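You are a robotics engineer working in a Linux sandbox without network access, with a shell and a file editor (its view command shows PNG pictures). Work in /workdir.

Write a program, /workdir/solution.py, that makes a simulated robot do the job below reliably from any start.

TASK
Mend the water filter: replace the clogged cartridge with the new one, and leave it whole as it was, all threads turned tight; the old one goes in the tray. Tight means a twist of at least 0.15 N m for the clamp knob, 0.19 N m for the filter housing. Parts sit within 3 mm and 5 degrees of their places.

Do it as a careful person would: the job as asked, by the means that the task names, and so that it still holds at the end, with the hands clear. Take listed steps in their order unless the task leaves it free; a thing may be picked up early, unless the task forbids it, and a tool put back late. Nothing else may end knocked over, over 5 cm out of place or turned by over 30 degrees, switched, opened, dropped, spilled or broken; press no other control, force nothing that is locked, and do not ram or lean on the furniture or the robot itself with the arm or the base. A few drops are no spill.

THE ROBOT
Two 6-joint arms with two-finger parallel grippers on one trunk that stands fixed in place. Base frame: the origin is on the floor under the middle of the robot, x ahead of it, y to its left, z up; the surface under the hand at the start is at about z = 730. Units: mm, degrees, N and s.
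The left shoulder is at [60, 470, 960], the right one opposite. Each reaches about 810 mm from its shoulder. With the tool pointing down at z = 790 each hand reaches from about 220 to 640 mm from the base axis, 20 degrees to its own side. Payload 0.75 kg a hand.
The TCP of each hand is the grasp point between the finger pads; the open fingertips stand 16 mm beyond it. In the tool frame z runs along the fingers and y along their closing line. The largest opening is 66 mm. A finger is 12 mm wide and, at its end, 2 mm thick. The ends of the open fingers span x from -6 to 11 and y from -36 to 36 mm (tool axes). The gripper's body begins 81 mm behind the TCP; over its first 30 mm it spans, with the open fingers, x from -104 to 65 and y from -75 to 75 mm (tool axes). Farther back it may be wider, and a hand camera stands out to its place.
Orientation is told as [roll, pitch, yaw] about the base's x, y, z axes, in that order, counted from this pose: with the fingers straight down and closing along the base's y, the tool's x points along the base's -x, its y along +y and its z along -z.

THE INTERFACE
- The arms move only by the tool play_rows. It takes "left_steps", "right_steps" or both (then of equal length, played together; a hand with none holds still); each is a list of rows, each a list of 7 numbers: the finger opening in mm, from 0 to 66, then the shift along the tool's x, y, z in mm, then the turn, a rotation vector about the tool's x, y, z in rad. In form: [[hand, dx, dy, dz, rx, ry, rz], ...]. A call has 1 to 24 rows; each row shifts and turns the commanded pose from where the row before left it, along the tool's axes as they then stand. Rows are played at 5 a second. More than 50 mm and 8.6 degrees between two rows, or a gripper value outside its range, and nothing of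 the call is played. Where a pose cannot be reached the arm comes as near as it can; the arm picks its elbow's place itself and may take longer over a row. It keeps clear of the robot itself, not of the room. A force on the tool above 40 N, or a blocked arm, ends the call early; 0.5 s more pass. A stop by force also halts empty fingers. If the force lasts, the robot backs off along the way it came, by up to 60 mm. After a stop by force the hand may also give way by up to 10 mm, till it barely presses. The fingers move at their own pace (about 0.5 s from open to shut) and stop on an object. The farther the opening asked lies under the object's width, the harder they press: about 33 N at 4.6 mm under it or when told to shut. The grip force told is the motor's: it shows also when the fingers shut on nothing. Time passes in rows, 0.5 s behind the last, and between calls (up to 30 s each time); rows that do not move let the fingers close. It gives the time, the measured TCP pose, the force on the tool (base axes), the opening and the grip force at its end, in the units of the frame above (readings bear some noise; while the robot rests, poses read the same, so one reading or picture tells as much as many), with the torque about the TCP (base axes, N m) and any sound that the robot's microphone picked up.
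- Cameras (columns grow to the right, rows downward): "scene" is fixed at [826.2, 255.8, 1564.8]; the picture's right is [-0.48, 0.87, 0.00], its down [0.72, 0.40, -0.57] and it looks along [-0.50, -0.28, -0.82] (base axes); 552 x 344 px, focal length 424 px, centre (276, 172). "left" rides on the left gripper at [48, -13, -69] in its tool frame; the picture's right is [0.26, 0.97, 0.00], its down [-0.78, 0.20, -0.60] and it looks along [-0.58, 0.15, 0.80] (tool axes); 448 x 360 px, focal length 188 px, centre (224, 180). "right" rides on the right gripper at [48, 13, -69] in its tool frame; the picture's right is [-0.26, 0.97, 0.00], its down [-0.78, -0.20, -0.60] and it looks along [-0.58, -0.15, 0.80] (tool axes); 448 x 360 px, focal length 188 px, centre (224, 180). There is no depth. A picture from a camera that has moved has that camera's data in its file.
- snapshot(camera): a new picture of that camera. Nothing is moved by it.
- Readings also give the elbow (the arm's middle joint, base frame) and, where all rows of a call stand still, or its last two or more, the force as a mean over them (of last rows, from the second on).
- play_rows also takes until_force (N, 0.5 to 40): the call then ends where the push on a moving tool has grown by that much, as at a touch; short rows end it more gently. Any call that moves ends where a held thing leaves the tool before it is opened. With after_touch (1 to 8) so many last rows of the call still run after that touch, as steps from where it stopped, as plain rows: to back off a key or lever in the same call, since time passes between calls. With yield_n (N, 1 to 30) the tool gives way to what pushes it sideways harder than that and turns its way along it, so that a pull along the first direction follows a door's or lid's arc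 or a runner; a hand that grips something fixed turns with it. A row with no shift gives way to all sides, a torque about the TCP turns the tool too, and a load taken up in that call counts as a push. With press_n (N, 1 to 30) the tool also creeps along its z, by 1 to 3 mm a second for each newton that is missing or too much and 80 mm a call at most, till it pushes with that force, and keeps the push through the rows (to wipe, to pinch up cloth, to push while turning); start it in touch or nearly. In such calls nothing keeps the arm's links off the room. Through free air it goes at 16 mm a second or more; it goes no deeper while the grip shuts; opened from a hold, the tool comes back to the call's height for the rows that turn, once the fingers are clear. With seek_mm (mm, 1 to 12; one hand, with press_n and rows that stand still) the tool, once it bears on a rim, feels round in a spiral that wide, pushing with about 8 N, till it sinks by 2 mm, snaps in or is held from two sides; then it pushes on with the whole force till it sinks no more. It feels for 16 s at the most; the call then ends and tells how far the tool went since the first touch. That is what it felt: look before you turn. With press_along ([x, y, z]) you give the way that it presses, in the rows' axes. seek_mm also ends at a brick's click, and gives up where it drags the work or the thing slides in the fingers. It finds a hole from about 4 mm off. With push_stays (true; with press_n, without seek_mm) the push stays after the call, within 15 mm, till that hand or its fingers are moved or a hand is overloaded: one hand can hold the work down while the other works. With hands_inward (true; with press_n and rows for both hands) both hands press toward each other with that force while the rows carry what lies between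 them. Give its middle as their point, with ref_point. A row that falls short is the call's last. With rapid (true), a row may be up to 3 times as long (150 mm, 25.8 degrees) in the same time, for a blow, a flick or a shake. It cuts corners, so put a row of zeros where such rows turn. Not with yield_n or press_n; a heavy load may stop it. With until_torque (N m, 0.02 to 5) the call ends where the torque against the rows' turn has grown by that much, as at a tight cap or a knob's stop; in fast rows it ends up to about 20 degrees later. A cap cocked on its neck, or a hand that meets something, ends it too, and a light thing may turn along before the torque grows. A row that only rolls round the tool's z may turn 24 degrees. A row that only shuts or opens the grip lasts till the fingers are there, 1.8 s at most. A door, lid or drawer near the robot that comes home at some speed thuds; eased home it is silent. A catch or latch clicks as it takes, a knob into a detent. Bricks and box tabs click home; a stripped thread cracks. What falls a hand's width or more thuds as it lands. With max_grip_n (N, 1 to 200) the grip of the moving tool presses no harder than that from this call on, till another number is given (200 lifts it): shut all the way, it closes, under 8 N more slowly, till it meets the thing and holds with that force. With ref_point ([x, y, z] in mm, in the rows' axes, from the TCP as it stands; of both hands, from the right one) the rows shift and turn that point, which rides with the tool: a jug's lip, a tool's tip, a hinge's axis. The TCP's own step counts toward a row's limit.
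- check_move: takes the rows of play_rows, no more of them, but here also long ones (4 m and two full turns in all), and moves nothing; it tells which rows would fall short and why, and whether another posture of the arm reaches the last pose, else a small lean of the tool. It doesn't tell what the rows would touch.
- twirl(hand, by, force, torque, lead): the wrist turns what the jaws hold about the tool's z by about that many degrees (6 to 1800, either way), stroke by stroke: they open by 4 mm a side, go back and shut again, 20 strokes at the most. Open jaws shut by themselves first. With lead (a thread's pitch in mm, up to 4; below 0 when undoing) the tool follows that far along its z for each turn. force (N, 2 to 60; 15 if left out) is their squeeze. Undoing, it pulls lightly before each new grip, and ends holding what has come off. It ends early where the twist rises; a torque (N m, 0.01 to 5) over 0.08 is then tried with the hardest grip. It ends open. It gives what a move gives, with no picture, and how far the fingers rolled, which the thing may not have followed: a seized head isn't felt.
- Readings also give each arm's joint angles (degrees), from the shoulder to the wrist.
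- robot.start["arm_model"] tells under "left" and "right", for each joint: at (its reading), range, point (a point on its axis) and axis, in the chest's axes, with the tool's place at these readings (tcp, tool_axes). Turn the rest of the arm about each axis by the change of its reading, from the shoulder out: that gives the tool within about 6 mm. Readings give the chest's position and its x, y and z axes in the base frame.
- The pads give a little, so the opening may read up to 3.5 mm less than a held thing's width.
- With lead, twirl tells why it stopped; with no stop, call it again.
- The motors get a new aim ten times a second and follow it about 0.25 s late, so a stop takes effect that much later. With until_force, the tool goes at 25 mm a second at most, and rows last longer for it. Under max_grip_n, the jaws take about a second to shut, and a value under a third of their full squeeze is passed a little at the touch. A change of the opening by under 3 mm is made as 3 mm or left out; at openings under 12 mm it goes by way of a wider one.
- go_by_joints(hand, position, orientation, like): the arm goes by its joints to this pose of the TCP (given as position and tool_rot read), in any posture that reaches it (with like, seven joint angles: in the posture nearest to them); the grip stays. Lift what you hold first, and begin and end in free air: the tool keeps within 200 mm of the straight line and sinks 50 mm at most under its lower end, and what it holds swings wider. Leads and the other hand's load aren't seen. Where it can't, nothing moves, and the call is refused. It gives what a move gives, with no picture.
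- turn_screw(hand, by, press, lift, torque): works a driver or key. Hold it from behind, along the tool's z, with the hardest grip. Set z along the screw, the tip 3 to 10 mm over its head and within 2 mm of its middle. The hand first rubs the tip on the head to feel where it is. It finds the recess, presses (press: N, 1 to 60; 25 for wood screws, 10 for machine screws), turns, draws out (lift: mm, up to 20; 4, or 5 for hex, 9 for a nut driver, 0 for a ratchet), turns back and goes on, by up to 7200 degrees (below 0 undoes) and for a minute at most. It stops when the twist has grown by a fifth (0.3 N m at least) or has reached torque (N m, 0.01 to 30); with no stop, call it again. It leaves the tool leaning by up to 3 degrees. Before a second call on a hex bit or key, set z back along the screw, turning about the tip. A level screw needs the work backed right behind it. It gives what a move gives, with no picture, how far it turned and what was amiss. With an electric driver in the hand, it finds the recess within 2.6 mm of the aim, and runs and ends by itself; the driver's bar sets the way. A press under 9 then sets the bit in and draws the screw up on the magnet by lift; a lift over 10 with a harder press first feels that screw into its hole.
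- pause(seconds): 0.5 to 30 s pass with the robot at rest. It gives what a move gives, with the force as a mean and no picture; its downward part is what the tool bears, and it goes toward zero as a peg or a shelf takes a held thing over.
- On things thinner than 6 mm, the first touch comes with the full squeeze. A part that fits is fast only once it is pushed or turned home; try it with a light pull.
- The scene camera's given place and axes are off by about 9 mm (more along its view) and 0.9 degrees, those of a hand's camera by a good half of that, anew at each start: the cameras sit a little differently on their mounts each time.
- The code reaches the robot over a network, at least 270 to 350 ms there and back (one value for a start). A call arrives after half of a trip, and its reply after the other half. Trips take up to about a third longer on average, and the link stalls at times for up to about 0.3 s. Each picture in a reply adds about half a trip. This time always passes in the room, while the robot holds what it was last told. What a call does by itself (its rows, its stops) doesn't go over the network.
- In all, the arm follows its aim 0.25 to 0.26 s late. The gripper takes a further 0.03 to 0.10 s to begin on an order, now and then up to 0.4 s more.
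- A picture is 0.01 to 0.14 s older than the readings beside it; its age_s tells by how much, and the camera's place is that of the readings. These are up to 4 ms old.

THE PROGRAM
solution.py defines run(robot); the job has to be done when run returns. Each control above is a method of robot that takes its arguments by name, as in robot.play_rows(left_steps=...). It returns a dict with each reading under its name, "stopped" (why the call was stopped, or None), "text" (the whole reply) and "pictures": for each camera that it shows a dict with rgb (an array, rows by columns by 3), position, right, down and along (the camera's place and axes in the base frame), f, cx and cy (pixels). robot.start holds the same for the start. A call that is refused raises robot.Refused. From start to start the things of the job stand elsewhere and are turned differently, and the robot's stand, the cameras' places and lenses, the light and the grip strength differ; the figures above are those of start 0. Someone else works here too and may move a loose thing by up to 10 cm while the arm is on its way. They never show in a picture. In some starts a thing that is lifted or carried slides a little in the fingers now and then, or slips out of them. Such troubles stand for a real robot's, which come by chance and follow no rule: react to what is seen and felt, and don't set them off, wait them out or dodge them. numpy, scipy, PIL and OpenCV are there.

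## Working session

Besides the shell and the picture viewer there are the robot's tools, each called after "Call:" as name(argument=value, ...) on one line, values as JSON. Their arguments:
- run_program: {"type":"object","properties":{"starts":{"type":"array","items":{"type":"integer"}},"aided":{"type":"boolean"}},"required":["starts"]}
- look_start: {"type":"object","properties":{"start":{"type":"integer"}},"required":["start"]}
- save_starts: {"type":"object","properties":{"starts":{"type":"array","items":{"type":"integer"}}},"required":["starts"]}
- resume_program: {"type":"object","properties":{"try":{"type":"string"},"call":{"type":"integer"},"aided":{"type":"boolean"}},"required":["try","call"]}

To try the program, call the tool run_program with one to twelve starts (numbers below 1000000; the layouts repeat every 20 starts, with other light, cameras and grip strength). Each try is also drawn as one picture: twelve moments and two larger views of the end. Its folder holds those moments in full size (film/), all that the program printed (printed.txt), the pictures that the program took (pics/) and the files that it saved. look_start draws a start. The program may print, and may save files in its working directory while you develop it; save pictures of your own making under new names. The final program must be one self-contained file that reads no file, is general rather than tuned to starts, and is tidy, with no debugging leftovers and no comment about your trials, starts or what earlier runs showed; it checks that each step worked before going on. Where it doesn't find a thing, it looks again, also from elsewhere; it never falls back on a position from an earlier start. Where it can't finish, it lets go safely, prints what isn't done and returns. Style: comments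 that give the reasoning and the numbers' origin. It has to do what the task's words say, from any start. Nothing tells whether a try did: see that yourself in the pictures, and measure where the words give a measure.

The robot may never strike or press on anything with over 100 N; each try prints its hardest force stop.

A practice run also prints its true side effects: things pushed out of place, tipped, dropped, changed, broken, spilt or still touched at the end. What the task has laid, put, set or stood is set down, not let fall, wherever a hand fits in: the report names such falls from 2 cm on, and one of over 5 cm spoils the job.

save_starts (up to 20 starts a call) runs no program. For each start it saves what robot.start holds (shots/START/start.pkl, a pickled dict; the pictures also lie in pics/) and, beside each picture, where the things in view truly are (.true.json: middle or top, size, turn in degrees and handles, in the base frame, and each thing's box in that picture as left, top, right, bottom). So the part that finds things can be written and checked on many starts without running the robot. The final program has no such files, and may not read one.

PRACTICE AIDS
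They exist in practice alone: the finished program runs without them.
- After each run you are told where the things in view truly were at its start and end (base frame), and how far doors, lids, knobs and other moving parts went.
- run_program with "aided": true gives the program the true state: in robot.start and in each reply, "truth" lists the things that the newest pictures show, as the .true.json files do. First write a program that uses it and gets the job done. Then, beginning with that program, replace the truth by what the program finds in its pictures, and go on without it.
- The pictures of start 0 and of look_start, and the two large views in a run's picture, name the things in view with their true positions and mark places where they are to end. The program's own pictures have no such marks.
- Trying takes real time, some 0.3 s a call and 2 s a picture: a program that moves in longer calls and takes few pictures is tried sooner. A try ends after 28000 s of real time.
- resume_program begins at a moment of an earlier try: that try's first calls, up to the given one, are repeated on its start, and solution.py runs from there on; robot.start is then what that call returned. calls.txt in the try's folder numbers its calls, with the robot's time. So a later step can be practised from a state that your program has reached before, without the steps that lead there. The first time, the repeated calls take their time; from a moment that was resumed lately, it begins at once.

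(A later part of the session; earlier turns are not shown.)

```bash
cd /workdir && cat core.py
```

```text
import cv2
import numpy as np
from scipy.optimize import least_squares
from scipy.spatial.transform import Rotation

UP = np.array([0.0, 0.0, 1.0])
TABLE = 730.0


class Unable(Exception):
    """A step could not be done."""


class Lost(Unable):
    """The part has left the jaws."""


# ---------------------------------------------------------------- geometry

def turn(vector):
    """Rotation matrix of a rotation vector (rad)."""
    return cv2.Rodrigues(np.asarray(vector, float))[0]


def rotvec(matrix):
    return Rotation.from_matrix(matrix).as_rotvec()


def about_z(degrees):
    return turn(UP * np.radians(degrees))


def tool_axes(rpy):
    """The tool's axes (columns) for a [roll, pitch, yaw] reading."""
    return Rotation.from_euler("xyz", rpy, degrees=True).as_matrix() @ np.diag([-1.0, 1.0, -1.0])


def leaning(yaw, lean):
    """Tool axes with a level closing line and the fingers leaning out toward `yaw`."""
    return tool_axes([0.0, -lean, yaw])


def heading(vector):
    return float(np.degrees(np.arctan2(vector[1], vector[0])))


def at_height(point, z):
    return np.array([point[0], point[1], z], float)


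def rings(profile, count=48):
    """Points on the rims (radius, height) of a body of revolution."""
    a = np.arange(count) * 2 * np.pi / count
    return np.vstack([np.c_[r * np.cos(a), r * np.sin(a), np.full(count, z)] for r, z in profile])


def slab(x0, x1, y0, y1, z0, z1, corner, bevel=0.0):
    """Points on a box with rounded corners and rounded top edges."""
    points = []
    middles = [(x1 - corner, y1 - corner), (x0 + corner, y1 - corner),
               (x0 + corner, y0 + corner), (x1 - corner, y0 + corner)]
    for k, (x, y) in enumerate(middles):
        for a in np.radians(90 * k + np.array([0, 30, 60, 90])):
            for z, inset in [(z0, 0), (z1 - bevel, 0), (z1 - 0.3 * bevel, 0.3 * bevel), (z1, bevel)]:
                points.append([x + (corner - inset) * np.cos(a), y + (corner - inset) * np.sin(a), z])
    return np.array(points)


# ---------------------------------------------------------------- colours
# Each camera is balanced so that the table has the colour below. Warmth and greenness are then about:
# table 0.47, 0; white and grey 0, 0; blue -0.9, 0; knob -0.3, 0.6; tray 1.2, -0.4; clogged top 0.7, 0.12.

TABLE_COLOUR = np.array([156.0, 123.0, 94.0])


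def tone(c):
    """Warmth (log red/blue), greenness and brightness: ratios, so that shade changes them little."""
    log = np.log(np.maximum(c, 0) + 8.0)
    return log[..., 0] - log[..., 2], log[..., 1] - (log[..., 0] + log[..., 2]) / 2, c.mean(-1)


def blue(c):
    warm, greenness, light = tone(c)
    return (warm < -0.45) & (greenness < 0.3) & (light > 25)


def white(c):
    warm, greenness, light = tone(c)
    return (abs(warm) < 0.25) & (abs(greenness) < 0.12) & (light > 85)


def green(c):
    return tone(c)[1] > 0.28


def red(c):
    warm, greenness, _ = tone(c)
    return (warm > 0.7) & (greenness < -0.2)


def amber(c):
    warm, greenness, light = tone(c)
    return (warm > 0.52) & ((greenness > 0.065) | (warm > 0.9)) & (greenness > -0.15) & (light > 60)


def wood(c):
    warm, _, light = tone(c)
    return (warm > 0.28) & (light > 45)


def finger(c):
    warm, greenness, light = tone(c)
    return (light < 70) & (warm > -0.45) & (warm < 0.5) & (greenness < 0.28)


def lit(c):
    return c.max(-1) > 85


def dim(c):
    return c.mean(-1) < 110


def other_than(colour):
    """Whatever may lie behind a thing of this colour. A finger in front of it gives no true edge."""
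    return lambda c: ~colour(c) & ~finger(c)


# ---------------------------------------------------------------- pictures

CELL = 2.0
CELLS = np.dstack(np.meshgrid(np.arange(210, 760, CELL), np.arange(-560, 560, CELL), indexing="ij"))


class View:
    """A picture and the pose (p, R) of the camera that took it."""

    def __init__(self, picture, balance=1.0):
        # All channels are cut off at the same level, so that an overexposed white stays white.
        self.rgb = (np.minimum((picture["rgb"] + 8.0) * balance, 263 * np.min(balance)) - 8).astype(np.float32)
        self.p = np.array(picture["position"], float)
        self.R = Rotation.from_matrix(np.array([picture[k] for k in ("right", "down", "along")]).T).as_matrix()
        self.f = picture["f"]
        self.centre = np.array([picture["cx"], picture["cy"]]) - 0.5    # pixel middles are whole numbers

    def project(self, points):
        local = (np.asarray(points, float) - self.p) @ self.R
        return self.centre + self.f * local[..., :2] / np.maximum(local[..., 2:], 5.0)

    def colours(self, pixels):
        """Colours at a 2-D array of pixel places, and which of them lie in the picture."""
        u, v = pixels[..., 0].astype(np.float32), pixels[..., 1].astype(np.float32)
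        rows, columns = self.rgb.shape[:2]
        inside = (u > 0) & (u < columns - 1) & (v > 0) & (v < rows - 1)
        return cv2.remap(self.rgb, u, v, cv2.INTER_LINEAR, borderMode=cv2.BORDER_REPLICATE), inside

    def level(self, z):
        """The picture laid onto the cells of the level plane at height z, and which cells are in it."""
        points = np.dstack([CELLS, np.full(CELLS.shape[:2], z)])
        c, inside = self.colours(self.project(points))
        return c, inside & ((points - self.p) @ self.R[:, 2] > 20)

    def edges(self, pixels, normals, reach, inner, outer):
        """Sub-pixel offsets along the normals to a step from the colour `inner` to `outer`."""
        t = np.arange(-reach - 3, reach + 3.01, 0.5)
        c, seen = self.colours(pixels[:, None] + t[None, :, None] * normals[:, None])
        t = t[5:-5]
        allowed = inner(c[:, :-10]) & outer(c[:, 10:]) & seen[:, :-10] & seen[:, 10:]
        step = np.linalg.norm(c[:, 7:-3] - c[:, 3:-7], axis=2) * allowed
        best = np.argmax(step * (1 - 0.5 * abs(t) / (reach + 1)), axis=1)
        row = np.arange(len(pixels))
        # The share of the outer colour, summed over 5 px, places the edge whatever the blur.
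        part = c[row[:, None], best[:, None] + np.arange(11)]
        low = part[:, :2].mean(1)
        rise = part[:, -2:].mean(1) - low
        share = ((part - low[:, None]) * rise[:, None]).sum(2) / np.maximum((rise * rise).sum(1), 1)[:, None]
        return t[best] + (5.5 - np.clip(share, 0, 1).sum(1)) / 2, step[row, best] > 8

    def outline(self, points, gap=2.5):
        """3-D samples on the silhouette of a convex body, `gap` px apart, and their outward normals."""
        uv = self.project(points)
        a = cv2.convexHull(uv.astype(np.float32), returnPoints=False)[:, 0]
        b = np.roll(a, -1)
        side = uv[b] - uv[a]
        length = np.maximum(np.linalg.norm(side, axis=1), 1e-9)
        run = np.r_[0, np.cumsum(length)]
        t = np.linspace(0, run[-1], int(np.clip(run[-1] / gap, 8, 600)), endpoint=False)
        k = np.clip(np.searchsorted(run, t, "right") - 1, 0, len(a) - 1)
        share = (t - run[k]) / length[k]
        depth = np.maximum((points - self.p) @ self.R[:, 2], 5.0)
        share = share * depth[a[k]] / (share * depth[a[k]] + (1 - share) * depth[b[k]])
        samples = points[a[k]] + share[:, None] * (points[b[k]] - points[a[k]])
        return samples, np.c_[side[k, 1], -side[k, 0]] / length[k, None]

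    def match(self, shapes, reach, p=np.zeros(3), R=np.eye(3)):
        """Silhouette samples of a thing at the pose (p, R), in its own frame, with their normals and edges."""
        found = []
        for points, inner, outer in shapes:
            samples, normals = self.outline(points @ R.T + p)
            pixels = self.project(samples)
            offset, ok = self.edges(pixels, normals, reach, inner, outer)
            found.append(np.c_[(samples - p) @ R, normals, pixels + offset[:, None] * normals][ok])
        return np.vstack(found)

    def misfit(self, matches, p=np.zeros(3), R=np.eye(3)):
        return ((self.project(matches[:, :3] @ R.T + p) - matches[:, 5:]) * matches[:, 3:5]).sum(1)


def robust_fit(match, misfit, start, root_info, reaches):
    """Fit parameters to picture edges, searching ever closer round the outline.

    match(x, reach) pairs the model with edges and misfit(x, matches) gives their distances in px.
    root_info weighs the departure from `start`. Returns the parameters, their information
    matrix and the last distances.
    """
    x = np.array(start, float)
    for reach in reaches:
        matches = match(x, reach)
        scale = max(0.5, reach / 4)
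        # Neighbouring samples share their errors, so each counts as if it were 1.5 px off.
        sigma = max(1.5, reach / 2)
        for _ in range(3):
            r = misfit(x, matches)
            weight = 1 / np.sqrt(1 + (r / scale) ** 2) / sigma
            jacobian = np.array([(misfit(x + d, matches) - r) / 0.01 for d in np.eye(len(x)) * 0.01]).T
            a = np.vstack([jacobian * weight[:, None], root_info])
            x = x - np.linalg.lstsq(a, np.r_[r * weight, root_info @ (x - start)], rcond=None)[0]
    return x, a.T @ a, misfit(x, matches)


# ---------------------------------------------------------------- the things
# All sizes are in mm and were measured from the hand cameras' pictures.

class Part:
    """A round part. Its origin is the point where it is gripped, `hold` above its foot.

    bodies: the rims (radius, height over the foot) of its convex pieces; the last rim is its top face's.
    bore: the radius of the hole in that face. seat: the height of its foot in the filter.
    width and squeeze: the jaws' opening (mm) and force (N) on it. gape: their opening round it.
    """

    def __init__(self, name, colour, bodies, bore, hold, seat, width, squeeze, gape, pitch=0.0, turns=0.0):
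        self.name, self.colour, self.bore, self.hold, self.seat = name, colour, bore, hold, seat
        self.width, self.squeeze, self.gape, self.pitch, self.turns = width, squeeze, gape, pitch, turns
        self.radius, self.height = bodies[-1][-1]
        self.extent = max(r for body in bodies for r, _ in body)
        self.shapes = [(rings(body) - UP * hold, colour, other_than(colour)) for body in bodies]
        if bore:
            self.shapes.append((rings([(bore, self.height)]) - UP * hold, dim, colour))

    def candidates(self, view, floor):
        """Where the part's top face may be if it stands at the height `floor`; the likeliest first."""
        c, inside = view.level(floor + self.height)
        span = np.arange(-21, 22) * CELL
        r = np.hypot(*np.meshgrid(span, span))
        coloured, seen = self.colour(c) & inside, inside & ~finger(c)

        def mean(mask, low, high):
            ring = ((r >= low) & (r < high)).astype(np.float32)
            return cv2.filter2D(mask.astype(np.float32), -1, ring / ring.sum())

        # The face counts as far as the fingers let it be seen, down to 60 % of it.
        face = self.bore + 1.5 if self.bore else 0, self.radius - 1
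        score = mean(coloured, *face) / np.maximum(mean(seen | coloured, *face), 0.6)
        score -= 0.6 * mean(coloured, self.extent + 3, self.extent + 10)
        if self.bore > 5:
            score -= 0.5 * mean(coloured, 0, self.bore - 3)
        found = []
        while len(found) < 4 and score.max() > 0.55:
            xy = CELLS[np.unravel_index(score.argmax(), score.shape)]
            found.append(at_height(xy, floor + self.hold))
            score[np.linalg.norm(CELLS - xy, axis=2) < 2 * self.extent] = 0
        return found

    def fit(self, view, p, R, slack, tilt, reaches):
        """The part's pose near (p, R), and the share of its outline that fits there.

        It may lie about `slack` mm and `tilt` degrees off.
        """
        def pose(x):
            return p + x[:3], R @ turn(np.radians([x[3], x[4], 0]))

        x, _, r = robust_fit(lambda x, reach: view.match(self.shapes, reach, *pose(x)),
                             lambda x, matches: view.misfit(matches, *pose(x)),
                             np.zeros(5), np.diag([1 / slack] * 3 + [1 / tilt] * 2), reaches)
        p, R = pose(x)
        whole = sum(len(view.outline(points @ R.T + p)[0]) for points, _, _ in self.shapes)
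        return p, R, (abs(r) < 0.9).sum() / whole


TUBE = [(19.6, 0), (20, 68), (20, 72)]
HOUSING = Part("housing", blue, [[(28.6, 0.4), (28.6, 12)], [(28.7, 100.6), (28.7, 120)]], bore=0,
               hold=111, seat=764, width=55.5, squeeze=30, gape=66, pitch=4, turns=2.5)
KNOB = Part("clamp knob", green, [[(13.2, 2), (13.2, 19)]], bore=0,
            hold=17, seat=852, width=25.3, squeeze=30, gape=42, pitch=1, turns=6)
PLATE = Part("seal plate", white, [[(19.5, 0), (19.5, 4)], [(12, 4), (12, 16)]], bore=3.7,
             hold=21, seat=836, width=23, squeeze=30, gape=35)
CLOGGED = Part("clogged cartridge", amber, [TUBE], bore=8, hold=62, seat=764, width=38.6, squeeze=16, gape=66)
FRESH = Part("new cartridge", white, [TUBE], bore=8, hold=62, seat=764, width=38.6, squeeze=16, gape=66)

# The filter's frame has its origin under the clogged cartridge; the carbon block stands at y = -100.
SPACING = 100.0
ROD_TOP = 867.0
CLEAR = 892.0                               # 8 mm over the housings' caps


def seated(part, rise=0.0, y=0.0):
    """The part's shapes in the filter's frame."""
    return [(points + [0, y, part.seat + part.hold + rise], inner, outer) for points, inner, outer in part.shapes]


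OPEN_FILTER = [(slab(-60, 61.5, -187, 77, TABLE, 762, 4.8, 4.8), white, wood)] + seated(HOUSING, y=-SPACING)


def warmth_inside(view, axis):
    """How much redder than blue the cartridge in a clear housing looks; the carbon block is black."""
    c, inside = view.colours(view.project([at_height(axis, z) for z in range(778, 850, 4)])[None])
    seen = inside & ~blue(c)
    return np.percentile((c[..., 0] - c[..., 2])[seen], 75) if seen.any() else 0.0


def guess_filter(view, whole):
    """A rough x, y and yaw of the filter: of all ways to lay it round the blue caps, the one whose colours fit best."""
    caps = HOUSING.candidates(view, HOUSING.seat)
    if whole:
        ways = [(a, heading(a - b) - 90) for a in caps for b in caps
                if abs(np.linalg.norm(a - b) - SPACING) < 20 and warmth_inside(view, a) > warmth_inside(view, b)]
    else:
        ways = [(cap + about_z(yaw)[:, 1] * SPACING, yaw) for cap in caps for yaw in range(-180, 180, 6)]
    probes = [(slab(-42, 42, -168, 58, 762, 762, 30), white), (slab(-85, 85, -212, 102, 745, 745, 60), wood)]
    best, most = None, 0.0 if whole else 0.4
    for p, yaw in ways:
        score = 0
        for points, colour in probes:
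            c, inside = view.colours(view.project(points @ about_z(yaw).T + at_height(p, 0))[None])
            score += np.mean(inside * np.where(colour(c), 1, np.where(finger(c) | blue(c), 0, -1)))
        if score > most:
            best, most = np.r_[p[:2], yaw], score
    return best


TRAY_FLOOR, TRAY_RIM = 734.0, 762.0


def tray_room(view):
    """For each cell, how far it lies inside the tray's outline as far as that is seen."""
< truncated lines 347-417 >
...place
        # in it: the arm finds everything with its own camera, so they cancel.
        self.state = np.zeros(9)
        self.doubt = np.diag([1.0, 1.0, 3.0, 3.0, 3.0, 10.0, 1.0, 1.0, 1.0]) ** 2
        self.seen_at = self.q
        self.part = self.held = None                # the part in the jaws, and its pose in the tool's frame

    def forward(self, q, with_jacobian=False):
        R, t, axes, points = np.eye(3), np.zeros(3), [], []
        for axis, point, angle in zip(self.axes, self.points, np.radians(q - self.q0)):
            axes.append(R @ axis)
            points.append(R @ point + t)
            step = turn(axis * angle)
            t = t + R @ (point - step @ point)
            R = R @ step
        p = R @ self.tcp0 + t
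        if with_jacobian:
            return p, R @ self.axes0, np.vstack([np.cross(axes, p - np.array(points)).T, np.transpose(axes)])
        return p, R @ self.axes0

    def inverse(self, p, R, q):
        q = np.array(q, float)
        for _ in range(40):
            here, axes, jacobian = self.forward(q, True)
            step = np.degrees(np.linalg.solve(jacobian, np.r_[p - here, rotvec(R @ axes.T)]))
            q += step * min(1.0, 12 / max(abs(step).max(), 1e-9))
            if abs(step).max() < 1e-3:
                return q
        raise Unable("the %s arm cannot reach %s" % (self.name, np.round(p)))

    def take(self, reply):
        """Keep a reply's readings. The pose is told more finely than the joints, so they come from it."""
        self.reply = reply
        self.width = reply[self.name + "_gripper_width"]
        self.force = reply[self.name + "_contact_force"]
        self.twist = reply[self.name + "_wrist_torque"][2]
        self.q = self.inverse(np.array(reply[self.name + "_position"]), tool_axes(reply[self.name + "_tool_rot"]),
                              np.array(reply[self.name + "_joint angles"])[REAL_JOINTS])

    def pose(self, state=None):
        """The true pose of the tool."""
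        state = self.state if state is None else state
        p, R = self.forward(self.q + np.r_[0, state[:5]])
        return p + UP * state[5], R

    def joints_for(self, p, R, near):
        offsets = np.r_[0, self.state[:5]]
        return self.inverse(p - UP * self.state[5], R, near + offsets) - offsets

    def axis(self, z=0.0):
        """The point at height z on the axis of the filter's rod."""
        return at_height(self.state[6:8], z)

    def bearing(self, point):
        return heading(point - self.shoulder)

    def facing(self, point, lean=0.0, swing=0.0):
        """Tool axes at `point` with the wrist rolled by `swing` from the middle of its range."""
        return leaning(self.bearing(point) + swing, lean)

    def swing(self):
        return -self.q[5]

    def span(self, z, lean=0.0):
        """How far from the shoulder, seen from above, the TCP gets at this height."""
        lean = np.radians(lean)
        return np.sqrt(STRETCH ** 2 - (z + HAND * np.cos(lean) - self.shoulder[2]) ** 2) + HAND * np.sin(lean)

    def distance(self, point):
        return np.linalg.norm((point - self.shoulder)[:2])

    def lean_for(self, point, least=0):
        """The least lean with which the hand reaches this point."""
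        for lean in range(least, 61, 5):
            if self.distance(point) < self.span(point[2], lean):
                return lean
        raise Unable("the %s arm cannot reach %s" % (self.name, np.round(point)))

    def place(self):
        """Where the held part's origin is, or else the TCP."""
        p, R = self.pose()
        return p + R @ self.held[0] if self.part else p

    def pose_for(self, point, axes):
        """The tool's pose, near these axes, that has the held part upright at `point`."""
        if not self.part:
            return point, axes
        axes = turn(np.cross(axes @ self.held[1][:, 2], UP)) @ axes
        return point - axes @ self.held[0], axes

    # ---- seeing

    def picture(self):
        """A picture of the hand's camera, placed where the camera is believed to be."""
        view = View(self.robot.snapshot(camera=self.name)["pictures"][self.name], self.balance)
        R = view.R @ self.given_mount[1].T
        self.q = self.inverse(view.p - R @ self.given_mount[0], R, self.q)
        self.place_camera(view)
        return view

    def place_camera(self, view, state=None):
        p, R = self.pose(state)
        view.p, view.R = p + R @ self.mount[0], R @ self.mount[1]

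    def find_mount(self, views):
        """Find how the camera really sits on the hand, from the open fingers in its pictures."""
        share = np.linspace(0, 1, 14)[:, None]
        half = np.vstack([a + share * (b - a) for a, b in FINGER_EDGES]) + [0, self.width / 2, 0]
        along = np.repeat(FINGER_EDGES[:, 1] - FINGER_EDGES[:, 0], len(share), axis=0) / 50
        samples = np.vstack([half, half * [1, -1, 1]])
        along = np.vstack([along, along * [-1, 1, -1]])

        def mount(x):
            return self.given_mount[0] + x[:3], turn(np.radians(x[3:])) @ self.given_mount[1]

        def match(x, reach):
            found = []
            for view in views:
                view.p, view.R = mount(x)
                pixels = view.project(samples)
                side = view.project(samples + along) - pixels
                normals = np.c_[-side[:, 1], side[:, 0]] / np.linalg.norm(side, axis=1)[:, None]
                offset, ok = view.edges(pixels, normals, reach, finger, lit)
                found.append(np.c_[samples, normals, pixels + offset[:, None] * normals][ok])
            return np.vstack(found)

        def misfit(x, matches):
            views[0].p, views[0].R = mount(x)
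            return views[0].misfit(matches)

        # The mount is told to be off by some 5 mm and half a degree.
        x, _, r = robust_fit(match, misfit, np.zeros(6), np.diag([1 / 15] * 3 + [1.0] * 3), (30, 20, 10, 5, 3, 2))
        self.mount = mount(x)
        return (abs(r) < 0.7).sum() / len(samples) / len(views)

    def sight(self, view, shapes, guess=None):
        """Fit the state to a picture of the filter, from where it was or from a fresh guess (x, y, yaw).

        Tells whether enough of its edges fit; if not, the state stays as it was.
        """
        # The errors change with the posture: by about 1 mm and 0.15 degrees over a move of 20 degrees.
        moved = min(1.5, 0.4 + abs(self.q - self.seen_at)[:5].max() / 20)
        doubt = self.doubt + np.diag(np.array([0.05, 0.05, 0.15, 0.15, 0.15, 1.0, 1.5, 1.5, 0.7]) * moved) ** 2
        start, reaches = self.state, (7, 4, 2, 2)
        if guess is not None:
            start, reaches = np.r_[self.state[:6], guess], (12, 12, 7, 4, 2, 2)
            doubt = doubt + np.diag([0] * 6 + [20, 20, 6]) ** 2

        def match(x, reach):
            self.place_camera(view, x)
            return view.match(shapes, reach, at_height(x[6:8], 0), about_z(x[8]))

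        def misfit(x, matches):
            self.place_camera(view, x)
            return view.misfit(matches, at_height(x[6:8], 0), about_z(x[8]))

        x, info, _ = robust_fit(match, misfit, start, np.linalg.cholesky(np.linalg.inv(doubt)).T, reaches)
        matches = match(x, 2)
        fits = abs(misfit(x, matches)) < 0.8
        # The base's long edges fit also when it is shifted along them; the round parts above it do not.
        found = fits.sum() >= max(70, 0.5 * len(fits)) and (fits & (matches[:, 2] > 763)).sum() >= 30
        self.fitting = int(fits.sum()), int((fits & (matches[:, 2] > 763)).sum()), len(fits)  #dbg
        if found:
            self.state, self.doubt, self.seen_at = x, np.linalg.inv(info), self.q
        self.place_camera(view)
        return found

    def check_hold(self, view):
        """See how the part sits in the jaws now: it may have slid."""
        p, R = self.pose()
        place, axes, share = self.part.fit(view, p + R @ self.held[0], R @ self.held[1], 2.0, 1.0, (12, 6, 3, 2))
        say('   hold', self.part.name, 'share %.2f' % share, np.round(R.T @ (place - p), 2).tolist(), 'tilt', np.degrees(np.cross(axes[:, 2], UP) @ R))  #dbg
        if share > 0.25:
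            self.held = R.T @ (place - p), R.T @ axes

    # ---- moving

    def send(self, rows, **options):
        """Play rows and keep the command's track. Gives why the call stopped early, if it did."""
        for first in range(0, len(rows), 24):
            batch = [[self.opening] + rounded(row).tolist() for row in rows[first:first + 24]]
            self.take(self.robot.play_rows(**{self.name + "_steps": batch}, **options))
            for row in batch:
                p, R = self.command
                self.command = p + R @ row[1:4], R @ turn(row[4:])
            if self.reply["stopped"]:
                self.command = self.forward(self.q)
            if self.part and self.width < self.part.width - 8:
                name, self.part = self.part.name, None
                raise Lost("the %s slipped out of the %s hand" % (name, self.name))
            if self.reply["stopped"]:
                return self.reply["stopped"]

    def play(self, commands, **options):
        """Play joint commands, a row each, or several where one would pass a row's limits."""
        rows = []
        p, R = self.command
        for q in commands:
            p2, R2 = self.forward(q)
            count = int(max(np.linalg.norm(p2 - p) / 48, np.degrees(np.linalg.norm(rotvec(R.T @ R2))) / 8.4)) + 1
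            for left in range(count, 0, -1):
                rows.append(rounded(np.r_[R.T @ (p2 - p), rotvec(R.T @ R2)] / left))
                p, R = p + R @ rows[-1][:3], R @ turn(rows[-1][3:])
        return self.send(rows, **options)

    def lead(self):
        """How far the command must lie from each joint: at the edge of its friction band, the way it is to go."""
        return self.band.mean(0) + self.way * (self.band[1] - self.band[0]) / 2

    def learn(self, lack):
        """Shift the bands by what moving joints lack: their leading edges most, as a load shifts both."""
        self.band = self.band + 0.4 * lack * abs(self.way) * (0.65 + 0.35 * self.way * [[-1], [1]])

    def follow(self, poses, rest=1, way=0):
        """Go through true poses, a row each. Joints for which `way` is given are not turned back."""
        q, commands = self.q, []
        for p, R in poses:
            following = self.joints_for(p, R, q)
            change = following - q
            self.way = np.where(way, way, np.where(abs(change) > 0.02, np.sign(change), self.way))
            q = following
            commands.append(q + self.lead())
        stopped = self.play(commands + commands[-1:] * rest)
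        if stopped:
            raise Unable("the %s arm was %s" % (self.name, stopped))
        return q

    def move(self, p, R=None, step=20.0):
        """Go straight to a true pose through free air, easing in and out, at `step` mm a row at most."""
        here, axes = self.pose()
        p, swing = np.asarray(p, float), np.zeros(3) if R is None else rotvec(R @ axes.T)
        count = int(1.5 * max(np.linalg.norm(p - here) / step, np.degrees(np.linalg.norm(swing)) / 7)) + 2
        t = np.arange(1, count + 1) / count
        before = self.q
        aim = self.follow([(here + (p - here) * s, turn(swing * s) @ axes) for s in t * t * (3 - 2 * t)])
        say('   move', np.round(p - here).tolist(), 'err', about_z(self.bearing(p)).T @ (self.pose()[0] - p), np.round(aim - self.q, 2).tolist(), self.way)  #dbg
        self.learn((aim - self.q) * ((self.q - before) * self.way > 1.0) * (abs(aim - self.q) < 1.5))

    def travel(self, p, R):
        """Go to a pose by way of a height at which the hand and what it holds clear the things."""
        here, axes = self.pose()
        safe = self.clearance + (self.part.hold if self.part else TIPS)
        if np.linalg.norm((p - here)[:2]) > 20 or np.linalg.norm(rotvec(R @ axes.T)) > 0.3:
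            if here[2] < safe - 4:
                self.move(at_height(here, safe), step=12)
            if p[2] < safe - 4:
                self.move(at_height(p, safe), R)
        self.move(p, R, step=15)

    def creep(self, point, axes, limit=TOUCH):
        """Take the held part, or else the TCP, straight up or down to `point`, 3 mm a call.

        What the joints lack after one step is made up in the next, which keeps the hand within about
        0.5 mm of its line. Tells whether it got there without a push or pull of `limit`.
        """
        height = self.place()[2]
        count = int(np.ceil(max(abs(point[2] - height) / 3, 1)))
        up = 1 if point[2] > height else -1
        trace = []  #dbg
        for z in np.linspace(height, point[2], count + 1)[1:]:
            p, R = self.pose_for(at_height(point, z), axes)
            slope = self.joints_for(p + UP * up, R, self.q) - self.joints_for(p, R, self.q)
            before = self.q
            lack = self.follow([(p, R)], rest=0, way=np.sign(slope) * (abs(slope) > 0.01)) - self.q
            trace.append(np.round(np.r_[about_z(self.bearing(point)).T @ (self.place() - at_height(point, z)), self.force[2]], 1).tolist())  #dbg
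            if -up * self.force[2] > limit:
                say('   creep blocked at %.1f' % self.place()[2], trace[-5:], np.round(self.band, 2).tolist())  #dbg
                return False
            # A joint that stands still ahead of its aim tells nothing about its band.
            self.learn(np.clip(lack, -0.5, 0.5) * (np.maximum(lack * self.way, (self.q - before) * self.way - 0.05) > 0))
        say('   creep to %.1f' % self.place()[2], 'worst', abs(np.array(trace)).max(0), trace[-5:], np.round(self.band, 2).tolist())  #dbg
        return True

    def relax(self):
        """Put the command in the middle of the friction bands, where the arm neither pushes nor drifts."""
        self.way = np.zeros(6)
        self.play([self.q + self.lead()])

    def roll(self, degrees, rise=0.0, pace=20.0, **options):
        """Turn the wrist, counter-clockwise as seen from above, `pace` degrees a row at most."""
        count = int(np.ceil(abs(degrees) / pace))
        whole = np.array([0, 0, -rise, 0, 0, -np.radians(degrees)])
        rows = np.diff([rounded(whole * k / count) for k in range(count + 1)], axis=0)
        return self.send([*rows, np.zeros(6)], **options)

    def grip(self, opening, **options):
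        self.opening = float(opening)
        self.send([np.zeros(6)], **options)

    def grasp(self, part, place, squeeze=None):
        """Shut the jaws on a part that stands upright at `place`. Tells whether they hold it."""
        self.grip(0, max_grip_n=squeeze or part.squeeze)
        if abs(self.width - part.width) > 2.5:
            return False
        p, R = self.pose()
        # The jaws centre the part along their closing line.
        self.part, self.held = part, (R.T @ (place - p) * [1, 0, 1], R.T)
        return True

    def release(self, gape):
        self.part = None
        self.grip(gape, max_grip_n=200)
```

```bash
cd /workdir && cat job.py
```

```text
# ---------------------------------------------------------------- the job

WORK_DISTANCE = 530.0       # from the right shoulder: up to here the upright hand can lift the housing clear
SWING = 145.0               # half a stroke; the wrist rolls 170 degrees either way
# Free table between the robot and the filter, far enough apart for the gripper's body.
PARKING = {HOUSING: (330, -330), KNOB: (325, -175), PLATE: (320, -90), CLOGGED: (320, 10), FRESH: (320, 10)}
REST = {"left": np.array([330.0, 330.0, 1000.0]), "right": np.array([330.0, -300.0, 1000.0])}
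# Where things are looked for first: the filter before the robot, the others to its left.
LOOK_AT = {"filter": np.array([500.0, -80.0, 0.0]), "tray": np.array([500.0, 230.0, 0.0]), FRESH: np.array([500.0, 70.0, 0.0])}
# Aims round the rod's middle, closer together than the 1.6 mm of play that the seal plate has on it.
SEARCH = [(0, 0)] * 2 + [r * about_z(a)[:2, 0] for r, step in ((1.2, 60), (2.3, 30)) for a in range(0, 360, step)]
# Where to look from, relative to where a thing is expected: first at that place, then round it.
AROUND = [(0, 0), (-90, 0), (0, 110), (0, -110), (90, 0), (-90, 110), (-90, -110), (0, 220), (0, -220)]


class Job:
    def __init__(self, robot):
        self.left, self.right = Arm(robot, "left"), Arm(robot, "right")
        self.top, self.rise = HOUSING, 0.0      # the topmost part in the filter, and how far over its seat
        self.places = {FRESH: LOOK_AT[FRESH]}   # where each loose part was last seen
        self.home = None            # where the filter stood, if it had to be drawn nearer

    # ---- finding things

    def shapes(self):
        return OPEN_FILTER + (seated(self.top, self.rise) if self.top else [])

    def rest(self, arm):
        arm.travel(REST[arm.name], arm.facing(REST[arm.name]))

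    def views(self, arm, target, height, back=0.0):
        """Pictures of the table round `target`, each from another place."""
        for offset in AROUND:
            point = at_height(target, height) + [*offset, 0]
            axes = arm.facing(point)
            out = -axes[:, 0]
            point = point - out * max(back, arm.distance(point) - arm.span(height) + 5)
            if point[0] > 200:
                arm.travel(point, axes)
                yield arm.picture()

    def survey(self, arm):
        """Find the filter, and learn the arm's errors from three views of it."""
        pictures = [View(arm.robot.start["pictures"][arm.name], arm.balance)]
        for view in self.views(arm, LOOK_AT["filter"], 1020, back=110):
            pictures.append(view)
            share = arm.find_mount(pictures[-2:])
            arm.place_camera(view)
            guess = guess_filter(view, True)
            say(arm.robot.n, 'survey', arm.name, 'mount %.2f' % share, guess)  #dbg
            if share > 0.5 and guess is not None and arm.sight(view, self.shapes(), guess) and self.confirm(arm):
                return
        raise Unable("the %s hand's camera does not find the filter" % arm.name)

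    def confirm(self, arm):
        """Look at the filter from both sides and from nearer by, and see that the clogged end is where it should be."""
        clogged = []
        for back, height, swing in ((90, 980, 35), (90, 980, -35), (50, 945, 0)):
            point = arm.axis(height)
            point = point + arm.facing(point)[:, 0] * max(back, arm.distance(point) - arm.span(height) + 5)
            arm.travel(point, arm.facing(point, swing=swing))
            view = arm.picture()
            ok = arm.sight(view, self.shapes())
            say(arm.robot.n, 'confirm', ok, arm.fitting, np.round(arm.state, 2).tolist())  #dbg
            if ok:
                carbon = arm.axis() - about_z(arm.state[8])[:, 1] * SPACING
                clogged.append(warmth_inside(view, arm.axis()) - warmth_inside(view, carbon))
        say('   clogged', clogged)  #dbg
        return len(clogged) >= 2 and np.mean(clogged) > 10

    def look(self):
        """A picture of the filter from where the right hand is; it brings the rod's place up to date."""
        arm = self.right
        view = arm.picture()
        found = arm.sight(view, self.shapes()) or arm.sight(view, self.shapes(), arm.state[6:])
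        say(arm.robot.n, 'look', found, arm.fitting, np.round(arm.state, 2).tolist())  #dbg
        if arm.part:
            arm.check_hold(view)
        return found

    def hover(self, z, axes):
        """Bring the held part, or the empty hand, over the rod; follow the filter if it has been moved."""
        arm = self.right
        for _ in range(4):
            arm.travel(*arm.pose_for(arm.axis(z), axes))
            if not self.look():
                self.find_filter()
            elif np.linalg.norm((arm.place() - arm.axis())[:2]) < 5:
                return
        raise Unable("the hand does not get over the filter")

    def centre_camera(self):
        """Place the right camera exactly against the axis about which the wrist rolls.

        If it is placed wrongly, the housing seems to go round a small circle as the wrist rolls over it.
        """
        arm = self.right
        self.hover(CLEAR + TIPS + 5, arm.facing(arm.axis(), swing=95))
        arm.relax()
        terms, seen = [], []
        for swing in (95, -25, -SWING):
            arm.roll(swing - arm.swing())
            place, _, share = HOUSING.fit(arm.picture(), arm.axis(HOUSING.seat + HOUSING.hold), np.eye(3), 6.0, 0.3, (8, 5, 3, 2))
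            say('   centre', share)  #dbg
            terms.append(np.c_[np.eye(2), arm.pose()[1][:2, :2]])
            seen.append(place[:2])
        x, squares, _, _ = np.linalg.lstsq(np.vstack(terms), np.hstack(seen), rcond=None)
        say('   camera off', np.round(x[2:], 2).tolist(), np.round(squares, 3).tolist())  #dbg
        if squares[0] < 0.5 and np.linalg.norm(x[2:]) < 4:
            arm.mount = arm.mount[0] - [*x[2:], 0], arm.mount[1]

    def find_filter(self):
        arm = self.right
        for view in self.views(arm, arm.axis(), 1020, back=90):
            guess = guess_filter(view, self.top is HOUSING)
            if guess is not None and arm.sight(view, self.shapes(), guess):
                return
        raise Unable("the filter is not to be seen")

    def locate(self, view, part, near, floor):
        """The origin of the part, if it stands upright in this picture; the one nearest to `near`."""
        for guess in sorted(part.candidates(view, floor), key=lambda p: np.linalg.norm(p - near)):
            place, _, share = part.fit(view, guess, np.eye(3), 6.0, 0.5, (8, 5, 3, 2))
            say('   locate', part.name, guess, place, 'share %.2f' % share)  #dbg
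            if share > 0.45 and abs(place[2] - guess[2]) < 18:
                return place
        return None

    def find(self, arm, part):
        near = self.places[part]
        for view in self.views(arm, near, TABLE + part.height + 170, back=40):
            place = self.locate(view, part, near, TABLE + 3)
            if place is not None:
                self.places[part] = place
                return place
        raise Unable("the %s is not to be seen" % part.name)

    def find_tray(self, near):
        """The middle of the tray's floor."""
        for view in self.views(self.left, near, 980, back=50):
            room = tray_room(view)
            say('   tray room', room.max())  #dbg
            if room.max() > 45:
                return at_height(CELLS[room > room.max() - 3].mean(0), TRAY_FLOOR)
        raise Unable("the tray is not to be seen")

    # ---- taking up and setting down

    def pick(self, arm, part, least_lean=0):
        """Take a part that stands on the table. It is looked at till the last, as it may be moved."""
        for _ in range(5):
            place = self.find(arm, part)
            lean = arm.lean_for(at_height(place, arm.clearance + part.hold), least_lean)
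            axes = arm.facing(place, lean)
            arm.release(part.gape)
            over = part.height - part.hold + TIPS
            for gap in (35, 12):
                arm.travel(place + UP * (over + gap), axes)
                seen = self.locate(arm.picture(), part, place, place[2] - part.hold)
                if seen is None or np.linalg.norm((seen - place)[:2]) > 25:
                    break
                place = self.places[part] = seen
            else:
                arm.creep(place, axes)
                arm.relax()
                if arm.place()[2] < place[2] + 6 and arm.grasp(part, place):
                    arm.check_hold(arm.picture())
                    arm.creep(arm.place() + UP * 9, axes, limit=15)
                    return lean
                arm.release(part.gape)
                arm.move(arm.place() + UP * (over + 15), step=8)
        raise Unable("the %s could not be gripped" % part.name)

    def lower_onto(self, arm, spot, floor, lean=0):
        """Lower the held part till it stands. Tells whether that was at the height expected."""
        place = at_height(spot, floor + arm.part.hold)
        axes = arm.facing(place, lean)
        arm.travel(*arm.pose_for(place + UP * 35, axes))
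        arm.check_hold(arm.picture())
        arm.move(*arm.pose_for(place + UP * 15, axes), step=8)
        touched = not arm.creep(place - UP * 18, axes)
        arm.relax()
        return touched and arm.place()[2] < place[2] + 10

    def let_go(self, arm):
        part = arm.part
        self.places[part] = arm.place()
        arm.release(part.gape)
        arm.move(arm.place() + UP * (part.height - part.hold + TIPS + 15), step=8)

    def park(self, arm, lean=0):
        """Stand the held part on the table."""
        part = arm.part
        if not self.lower_onto(arm, PARKING[part], TABLE, lean):
            raise Unable("the %s found no room on the table" % part.name)
        self.let_go(arm)

    def discard(self):
        """Stand the old cartridge in the tray."""
        arm = self.left
        tray = self.find_tray(LOOK_AT["tray"])
        for _ in range(4):
            if not arm.part:
                # The lean leaves 60 mm of reach to spare, should the tray be moved meanwhile.
                lean = self.pick(arm, CLOGGED, arm.lean_for(at_height(tray, 890) - 60 * arm.facing(tray)[:, 0]))
            # With the cartridge in the way the tray is seen less well, so a small difference counts by half.
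            seen = self.find_tray(tray)
            tray = seen if np.linalg.norm(seen - tray) > 40 else (seen + tray) / 2
            if self.lower_onto(arm, tray, TRAY_FLOOR, lean):
                self.let_go(arm)
                for view in self.views(arm, tray, 980, back=50):
                    place = self.locate(view, CLOGGED, tray, TRAY_FLOOR)
                    if place is not None:
                        self.places[CLOGGED] = place
                        say('   in tray by', at_cell(tray_room(view), place))  #dbg
                        if at_cell(tray_room(view), place) > 15:
                            return
                        break
        raise Unable("the clogged cartridge does not stand in the tray")

    def fetch_new(self):
        """The right hand cannot reach the new cartridge, so the left one stands it where both can."""
        self.park(self.left, self.pick(self.left, FRESH))
        self.rest(self.left)

    # ---- work on the filter

    def straddle(self, part, rise=0.0, swing=0.0):
        """Bring the open jaws round a part in the filter that sits `rise` over its seat."""
        arm = self.right
        arm.release(part.gape)
        axes = arm.facing(arm.axis(), swing=swing)
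        self.hover(max(part.seat + rise + part.height, ROD_TOP - 10) + TIPS + 12, axes)
        arm.creep(arm.axis(part.seat + rise + part.hold), axes)
        arm.relax()

    def seize(self, part, rise=0.0, squeeze=None):
        if not self.right.grasp(part, self.right.axis(part.seat + rise + part.hold), squeeze):
            raise Unable("the jaws missed the %s" % part.name)

    def regrip(self, part, rise, swing, squeeze=None):
        """Let go, roll back to `swing` and take hold again, after a hop if the hand has drifted."""
        arm = self.right
        arm.release(part.gape)
        arm.roll(swing - arm.swing())
        self.rise = rise
        self.look()
        point, axes = arm.axis(part.seat + rise + part.hold), arm.facing(arm.axis(), swing=swing)
        off = arm.place() - point
        say('   off', off)  #dbg
        if np.linalg.norm(off[:2]) > 1.8 or abs(off[2]) > 3:
            arm.move(point + UP * 12, axes, step=8)
            arm.creep(point, axes)
            arm.relax()
        self.seize(part, rise, squeeze)

    def draw_off(self, part):
        """Lift the held part off the rod. Tells whether it was free to come."""
        arm = self.right
        axes = arm.pose()[1]
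        start = arm.place()
        if not arm.creep(start + UP * 12, axes, limit=11):
            arm.relax()
            return False
        # Slowly for as long as the part is still round what it came from.
        arm.creep(arm.axis(max(KNOB.seat + KNOB.height * (part is HOUSING), ROD_TOP) + part.hold + 3), axes, limit=20)
        return True

    def unscrew(self, part):
        arm = self.right
        per_stroke = part.pitch * 2 * SWING / 360
        travel = part.pitch * part.turns
        self.straddle(part, swing=-SWING)
        self.seize(part)
        for stroke in range(1, int(travel / per_stroke) + 6):
            arm.roll(2 * SWING, rise=per_stroke)
            show(arm, 'undo %d' % stroke)  #dbg
            # The jaws lose a little of each stroke, so the first try comes a third of a turn late.
            if stroke * per_stroke > travel + part.pitch / 3 and self.draw_off(part):
                return
            self.regrip(part, min(travel, stroke * per_stroke), -SWING)
        raise Unable("the %s does not come off" % part.name)

    def take_out(self, part):
        if part.pitch:
            self.unscrew(part)
        else:
            self.straddle(part)
            self.seize(part)
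            if not self.draw_off(part):
                raise Unable("the %s is stuck" % part.name)
        self.top, self.rise = {HOUSING: KNOB, KNOB: CLOGGED, PLATE: CLOGGED, CLOGGED: None}[part], 0.0
        self.park(self.right)

    def thread_onto_rod(self, part, rest):
        """Lower the held part till its foot rests at the height `rest`; where it meets a rim, try beside."""
        arm = self.right
        axes = arm.facing(arm.axis(), swing=-130)
        self.hover(max(ROD_TOP, KNOB.seat + KNOB.height * (part is HOUSING)) + part.hold + 16, axes)
        for offset in SEARCH:
            spot = arm.axis() + [*offset, 0]
            arm.creep(at_height(spot, rest + part.hold - 6), axes)
            foot = arm.place()[2] - part.hold
            say('   foot at %.1f' % foot, 'off', arm.place() - arm.axis(), offset)  #dbg
            if foot < rest + 2.5:
                arm.relax()
                return
            arm.creep(at_height(spot, foot + part.hold + 12), axes, limit=20)
            self.look()
        raise Unable("the %s does not go into its place" % part.name)

    def slide_filter(self, target):
        """Slide the whole filter by its housing, till its rod stands at `target`."""
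        arm = self.right
        part = HOUSING
        z = part.seat + part.hold
        lean = max(arm.lean_for(at_height(p, z + 50)) for p in (arm.axis(), target))
        axes = arm.facing((arm.axis() + target) / 2, lean)
        arm.release(part.gape)
        self.hover(z + 45, axes)
        arm.creep(arm.axis(z), axes)
        arm.relax()
        self.seize(part)
        start, way = arm.place(), at_height(target - arm.axis(), 0)
        count = int(np.ceil(np.linalg.norm(way) / 30))
        for k in range(1, count + 1):
            steps = np.linspace(k - 1, k, 9)[1:] / count
            arm.follow([(start + way * s, axes) for s in steps], rest=0)
            show(arm, 'slide')  #dbg
        arm.relax()
        arm.state[6:8] += (arm.place() - start)[:2]
        arm.release(part.gape)
        arm.move(arm.place() + UP * 45, step=8)
        if not self.look():
            self.find_filter()

    def draw_near(self):
        arm = self.right
        if arm.distance(arm.axis()) < WORK_DISTANCE + 8:
            return
        # Along its length only: a pull across it would twist the housing and tip the base.
        along = about_z(arm.state[8])[:, 1]
        ahead = arm.axis() - np.arange(-200, 200)[:, None] * along
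        self.home = arm.axis()
        target = min(ahead, key=lambda p: max(arm.distance(p), WORK_DISTANCE) + 0.01 * np.linalg.norm(p - self.home))
        self.slide_filter(target)

    def begin(self):
        self.rest(self.right)
        self.survey(self.left)
        self.rest(self.left)
        self.left.clearance = 822.0         # from here on it passes over nothing higher than a cartridge
        self.survey(self.right)
```

```bash
cd /workdir && cat dev.py x.py ov.py mont.py
```

```text
# ======== dev only
import pickle, os, sys, time, traceback
np.set_printoptions(precision=1, suppress=True, linewidth=200)
def say(*a): print(*a,file=open('out.txt','a'))
class Log:
    def __init__(s,robot,n=0):
        s.r=robot; s.start=robot.start; s.Refused=robot.Refused; s.n=n; s.log=[]; s.last=robot.start; s.arms={}
        pickle.dump(robot.start,open('start.pkl','wb'))
    def __getattr__(s,name):
        if name.startswith('__'): raise AttributeError(name)
        def call(**k):
            o=getattr(s.r,name)(**k); s.n+=1
            if name=='snapshot':
                o2=dict(o); o2['last']={a:b for a,b in s.last.items() if a!='pictures'}
                a=s.arms.get(k['camera'])
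                if a: o2['arm']={x:y for x,y in a.__dict__.items() if x not in('robot','reply','part')}; o2['part']=a and a.part and a.part.name
                pickle.dump(o2,open(f"s_{s.n:03d}_{k['camera']}.pkl",'wb')); print(s.n,'snap',k['camera'],file=open('calls.log','a'))
            elif 'clock' in o:
                s.last=o; h=k.get('hand') or ('left' if 'left_steps' in k else 'right')
                ex={a:b for a,b in o.items() if a not in s.start and a!='truth' and 'elbow' not in a and 'allow' not in a and 'mean' not in a}
                print(f"{s.n} {name[:5]} {h[0]} t={o['clock']:.0f} p={o[h+'_position']} r={o[h+'_tool_rot']} F={o[h+'_contact_force']} T={o[h+'_wrist_torque']} w={o[h+'_gripper_width']} g={o[h+'_gripper_force']} {o['stopped'] or ''} {ex or ''}".replace(', ',','),file=open('calls.log','a'))
                pickle.dump((s.n,name,k,{a:b for a,b in o.items() if a!='pictures'}),open('log.pkl','ab'))
            return o
        return call
def _names(): return {k:v for k,v in globals().items() if isinstance(v,Part) or k in('OPEN_FILTER',)}
def save_job(log,job,name):
    names={id(v):k for k,v in _names().items()}; names[id(log)]='log'
    class P(pickle.Pickler):
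        def persistent_id(s,o): return names.get(id(o))
    P(open(f'state_{name}.pkl','wb')).dump((log.n,{k:(v.__dict__ if isinstance(v,Arm) else v) for k,v in job.__dict__.items()})); say('STATE',name,'call',log.n,'t',log.last['clock'])
def load_job(robot,path):
    log=Log(robot); names=_names(); names['log']=log
    class U(pickle.Unpickler):
        def persistent_load(s,k): return names[k]
    log.n,d=U(open(path,'rb')).load(); job=Job.__new__(Job)
    for k,v in d.items():
        if k in('left','right'): a=Arm.__new__(Arm); a.__dict__.update(v); v=a
        setattr(job,k,v)
    return log,job
def stages(robot,todo,resume=None):
    if resume: log,job=load_job(robot,'/workdir/runs/'+resume)
    else: log=Log(robot); job=Job(log)
    log.arms=dict(left=job.left,right=job.right); env=dict(globals(),job=job,log=log,r=job.right,l=job.left)
    for name,code in todo:
        say('=====',name,code[:60])
        try: exec(code,env)
        except Exception: say(traceback.format_exc()); print(traceback.format_exc()[-300:]); break
        save_job(log,job,name)
def tr(log,*names,cam='right'):
    o=log.snapshot(camera=cam)
    for t in o.get('truth',[]):
        if t['name'] in names: say('   TRUE',t['name'],t['centre'],t['yaw'],t['tilt'])
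def truth(o,name,near=None):
    ts=[x for x in o['truth'] if x['name']==name]
    if near is not None: ts.sort(key=lambda x:np.linalg.norm(np.array(x['centre'][:2])-near[:2]))
    return ts[0] if ts else None
def show(a,tag=''):
    p,R=a.pose(); o=a.reply; h=a.name; e=Rotation.from_matrix(R@np.diag([-1.,1,-1])).as_euler('xyz',degrees=True)
    say(a.robot.n,tag,h[0],'p',p,'r',e,'F',np.array(o[h+'_contact_force']),'T',o[h+'_wrist_torque'],'w',a.width,'g',o[h+'_gripper_force'],o['stopped'] or '',[l for l in o['text'].split('\n') if not l.startswith(('left','right','chest','clock'))] or '')
T='''
def ty(name):
    o=log.snapshot(camera='right'); t=truth(o,name,r.axis()); return t and (t['centre'],t['yaw'])
def fitrise(part,rise):
    v=r.picture(); r.sight(v,job.shapes()); g=r.axis(part.seat+part.hold+rise); pl,_,sh=part.fit(v,g,np.eye(3),3.,.3,(6,4,2,2)); say('   fit',np.round(pl-g+UP*rise,2).tolist(),'%.2f'%sh)
job.top=KNOB
for k in range(7):
    job.regrip(KNOB,6-k*.805,SWING,8); show(r,'gripped')
    r.roll(-290,rise=-.8); show(r,'stroke %d'%k)
    if k in(0,6): say(ty('clamp knob'))
r.release(42); r.roll(SWING-r.swing()); job.rise=.4; fitrise(KNOB,.4); job.regrip(KNOB,.3,SWING,8)
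'''
U='''
def ty(name):
    o=log.snapshot(camera='right'); t=truth(o,name,r.axis()); return t and (t['centre'],t['yaw'])
for k in range(14):
    r.roll(-20,pace=5); say(k,'swing %.1f'%r.swing(),'T',r.twist,'w',r.width,'lag %.2f'%(r.inverse(*r.command,r.q)-r.q)[5],r.reply.get('heard'),ty('clamp knob') if k>3 else '')
'''
def run(robot):
    stages(robot,[('o',T),('p',U)],resume='022_start4/state_n.pkl')
import pickle,glob,cv2,numpy as np
from core import *
from mont import mont
np.set_printoptions(precision=2,suppress=True,linewidth=200)
def getview(run,n):
    f=glob.glob(f'{run}/s_{int(n):03d}_*.pkl')[0]; o=pickle.load(open(f,'rb')); name=list(o['pictures'])[0]
    v=View(o['pictures'][name],o['arm']['balance'] if 'arm' in o else 1.); a=None
    if 'arm' in o:
        a=Arm.__new__(Arm); a.__dict__.update(o['arm'])
        R=v.R@a.given_mount[1].T; a.q=a.inverse(v.p-R@a.given_mount[0],R,a.q); a.place_camera(v); a.part=None
    return v,a,o
def crop(v,centre,half,sc,curves=(),gain=1.):
    u=np.round(v.project(np.array(centre,float))).astype(int); M=np.array([[sc,0,-(u[0]-half)*sc],[0,sc,-(u[1]-half)*sc]],float)
    im=cv2.warpAffine(np.clip(v.rgb[:,:,::-1]*gain,0,255).astype(np.uint8),M,(2*half*sc,2*half*sc),flags=cv2.INTER_CUBIC)
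    for P in curves:
        for x in (v.project(P)-u+half)*sc: cv2.circle(im,(int(round(x[0])),int(round(x[1]))),1,(0,0,255),-1)
    return im
exec(open('/workdir/dev.py').read()); np.set_printoptions(precision=2,suppress=True,linewidth=200)
import sys,glob,pickle,cv2,numpy as np
def mont(ims,cols,out='tmp/z.png',sc=1):
    H=max(i.shape[0] for i in ims);W=max(i.shape[1] for i in ims)
    ims=[cv2.copyMakeBorder(i,0,H-i.shape[0],0,W-i.shape[1],0) for i in ims]
    while len(ims)%cols: ims.append(ims[0]*0)
    m=np.vstack([np.hstack(ims[i:i+cols]) for i in range(0,len(ims),cols)])
    if sc!=1: m=cv2.resize(m,None,fx=sc,fy=sc,interpolation=cv2.INTER_CUBIC if sc>1 else cv2.INTER_AREA)
    cv2.imwrite(out,m)
def load(f):
    o=pickle.load(open(f,'rb')); return o,list(o['pictures'].values())[0]
if __name__=='__main__':
    r=sys.argv[1]; cols=int(sys.argv[2]); sc=float(sys.argv[3]); ims=[]
    for n in sys.argv[4:]:
        f=glob.glob(f'{r}/s_{int(n):03d}_*.pkl')[0]; im=np.ascontiguousarray(load(f)[1]['rgb'][:,:,::-1]); cv2.putText(im,n,(3,15),0,.5,(0,255,255),1); ims.append(im)
    mont(ims,cols,sc=sc)
```

```bash
cd /workdir && sed -n 343,420p core.py
```

```text
def tray_room(view):
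    """For each cell, how far it lies inside the tray's outline as far as that is seen."""
    within = np.ones(CELLS.shape[:2], np.uint8)
    for z in (TRAY_FLOOR, TRAY_RIM):
        c, inside = view.level(z)
        count, labels, stats, _ = cv2.connectedComponentsWithStats((red(c) & inside).astype(np.uint8))
        area = stats[:, cv2.CC_STAT_AREA] * CELL ** 2
        area[0] = 0
        # The tray measures 130 by 150 mm; seen aslant, its walls add to that.
        label = np.argmax(area * (area < 200 ** 2))
        hull = np.zeros_like(within)
        if label:
            cv2.fillConvexPoly(hull, cv2.convexHull(np.argwhere(labels.T == label)), 1)
        within &= hull
    return cv2.distanceTransform(np.pad(within, 1), cv2.DIST_L2, 5)[1:-1, 1:-1] * CELL


def at_cell(grid, point):
    return grid.flat[np.linalg.norm(CELLS - point[:2], axis=2).argmin()]


# ---------------------------------------------------------------- the arms

# The three straight silhouette edges of a fingertip, in tool axes with y counted from the inner face:
# outer side, tip, inner side. Measured from the hand cameras' pictures at several openings.
FINGER_EDGES = np.array([[[12.4, 13.0, -9.0], [7.7, 3.5, 13.5]],
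                         [[5.3, 0.1, 16.0], [-1.0, 0.1, 16.0]],
                         [[-3.6, 0.4, 12.8], [-16.8, 4.0, -24.0]]])
TIPS = 16.0                                 # the fingertips stand this far beyond the TCP
HAND = 200.0                                # from the wrist to the TCP
STRETCH = 592.0                             # from the shoulder to the wrist at most; straight it is 606
TOUCH = 7.0                                 # N; in free air the joints' friction reads as 5 N up or down at most
REAL_JOINTS = [0, 1, 3, 4, 5, 6]            # the model's third joint is a dummy
# Friction holds each joint still while its command lies within this band (degrees) of it; from free moves.
BAND = np.array([[-0.1, -1.7, -0.5, -0.1, -0.4, -0.2], [0.1, 0.6, 0.65, 0.1, 0.2, 0.2]])


def rounded(row):
    """A row that the robot plays just as it is given; it would round finer figures off."""
    return np.r_[np.round(row[:3], 1), np.round(row[3:], 3)]


class Arm:
    """One arm: its kinematics, what the pictures have taught about its errors, and its moves."""

    def __init__(self, robot, name):
        self.robot, self.name = robot, name
        self.clearance = CLEAR
        start = robot.start
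        model, chest = start["arm_model"][name], np.array(start["chest position"])
        self.q0 = np.array(model["at"])[REAL_JOINTS]
        self.points = np.array(model["point"])[REAL_JOINTS] + chest
        axes = np.array(model["axis"])[REAL_JOINTS]
        self.axes = axes / np.linalg.norm(axes, axis=1)[:, None]
        self.tcp0 = np.array(model["tcp"]) + chest
        self.axes0 = Rotation.from_matrix(np.array(model["tool_axes"]).T).as_matrix()
        self.shoulder = self.points[1]
        self.q = self.q0
        self.take(start)
        self.opening = 66.0
        self.command = self.forward(self.q)         # rows are relative, so the command has to be tracked
        self.band = BAND
        self.way = np.zeros(6)                      # which way each joint was last driven
        view = View(start["pictures"][name])
        c, inside = view.level(TABLE)
        warm, greenness, light = tone(c)
        table = inside & (warm > 0.2) & (warm < 0.9) & (abs(greenness) < 0.08) & (light > 60)
        self.balance = (TABLE_COLOUR + 8) / (np.median(c[table], axis=0) + 8)
        p, R = self.command
        self.given_mount = R.T @ (view.p - p), R.T @ view.R
        self.mount = self.given_mount
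        # A Kalman filter keeps the errors of the readings (five joint offsets in degrees, the height in mm)
        # and the filter's x, y and yaw. The waist's offset and a level shift of the arm need no place
        # in it: the arm finds everything with its own camera, so they cancel.
        self.state = np.zeros(9)
        self.doubt = np.diag([1.0, 1.0, 3.0, 3.0, 3.0, 10.0, 1.0, 1.0, 1.0]) ** 2
```

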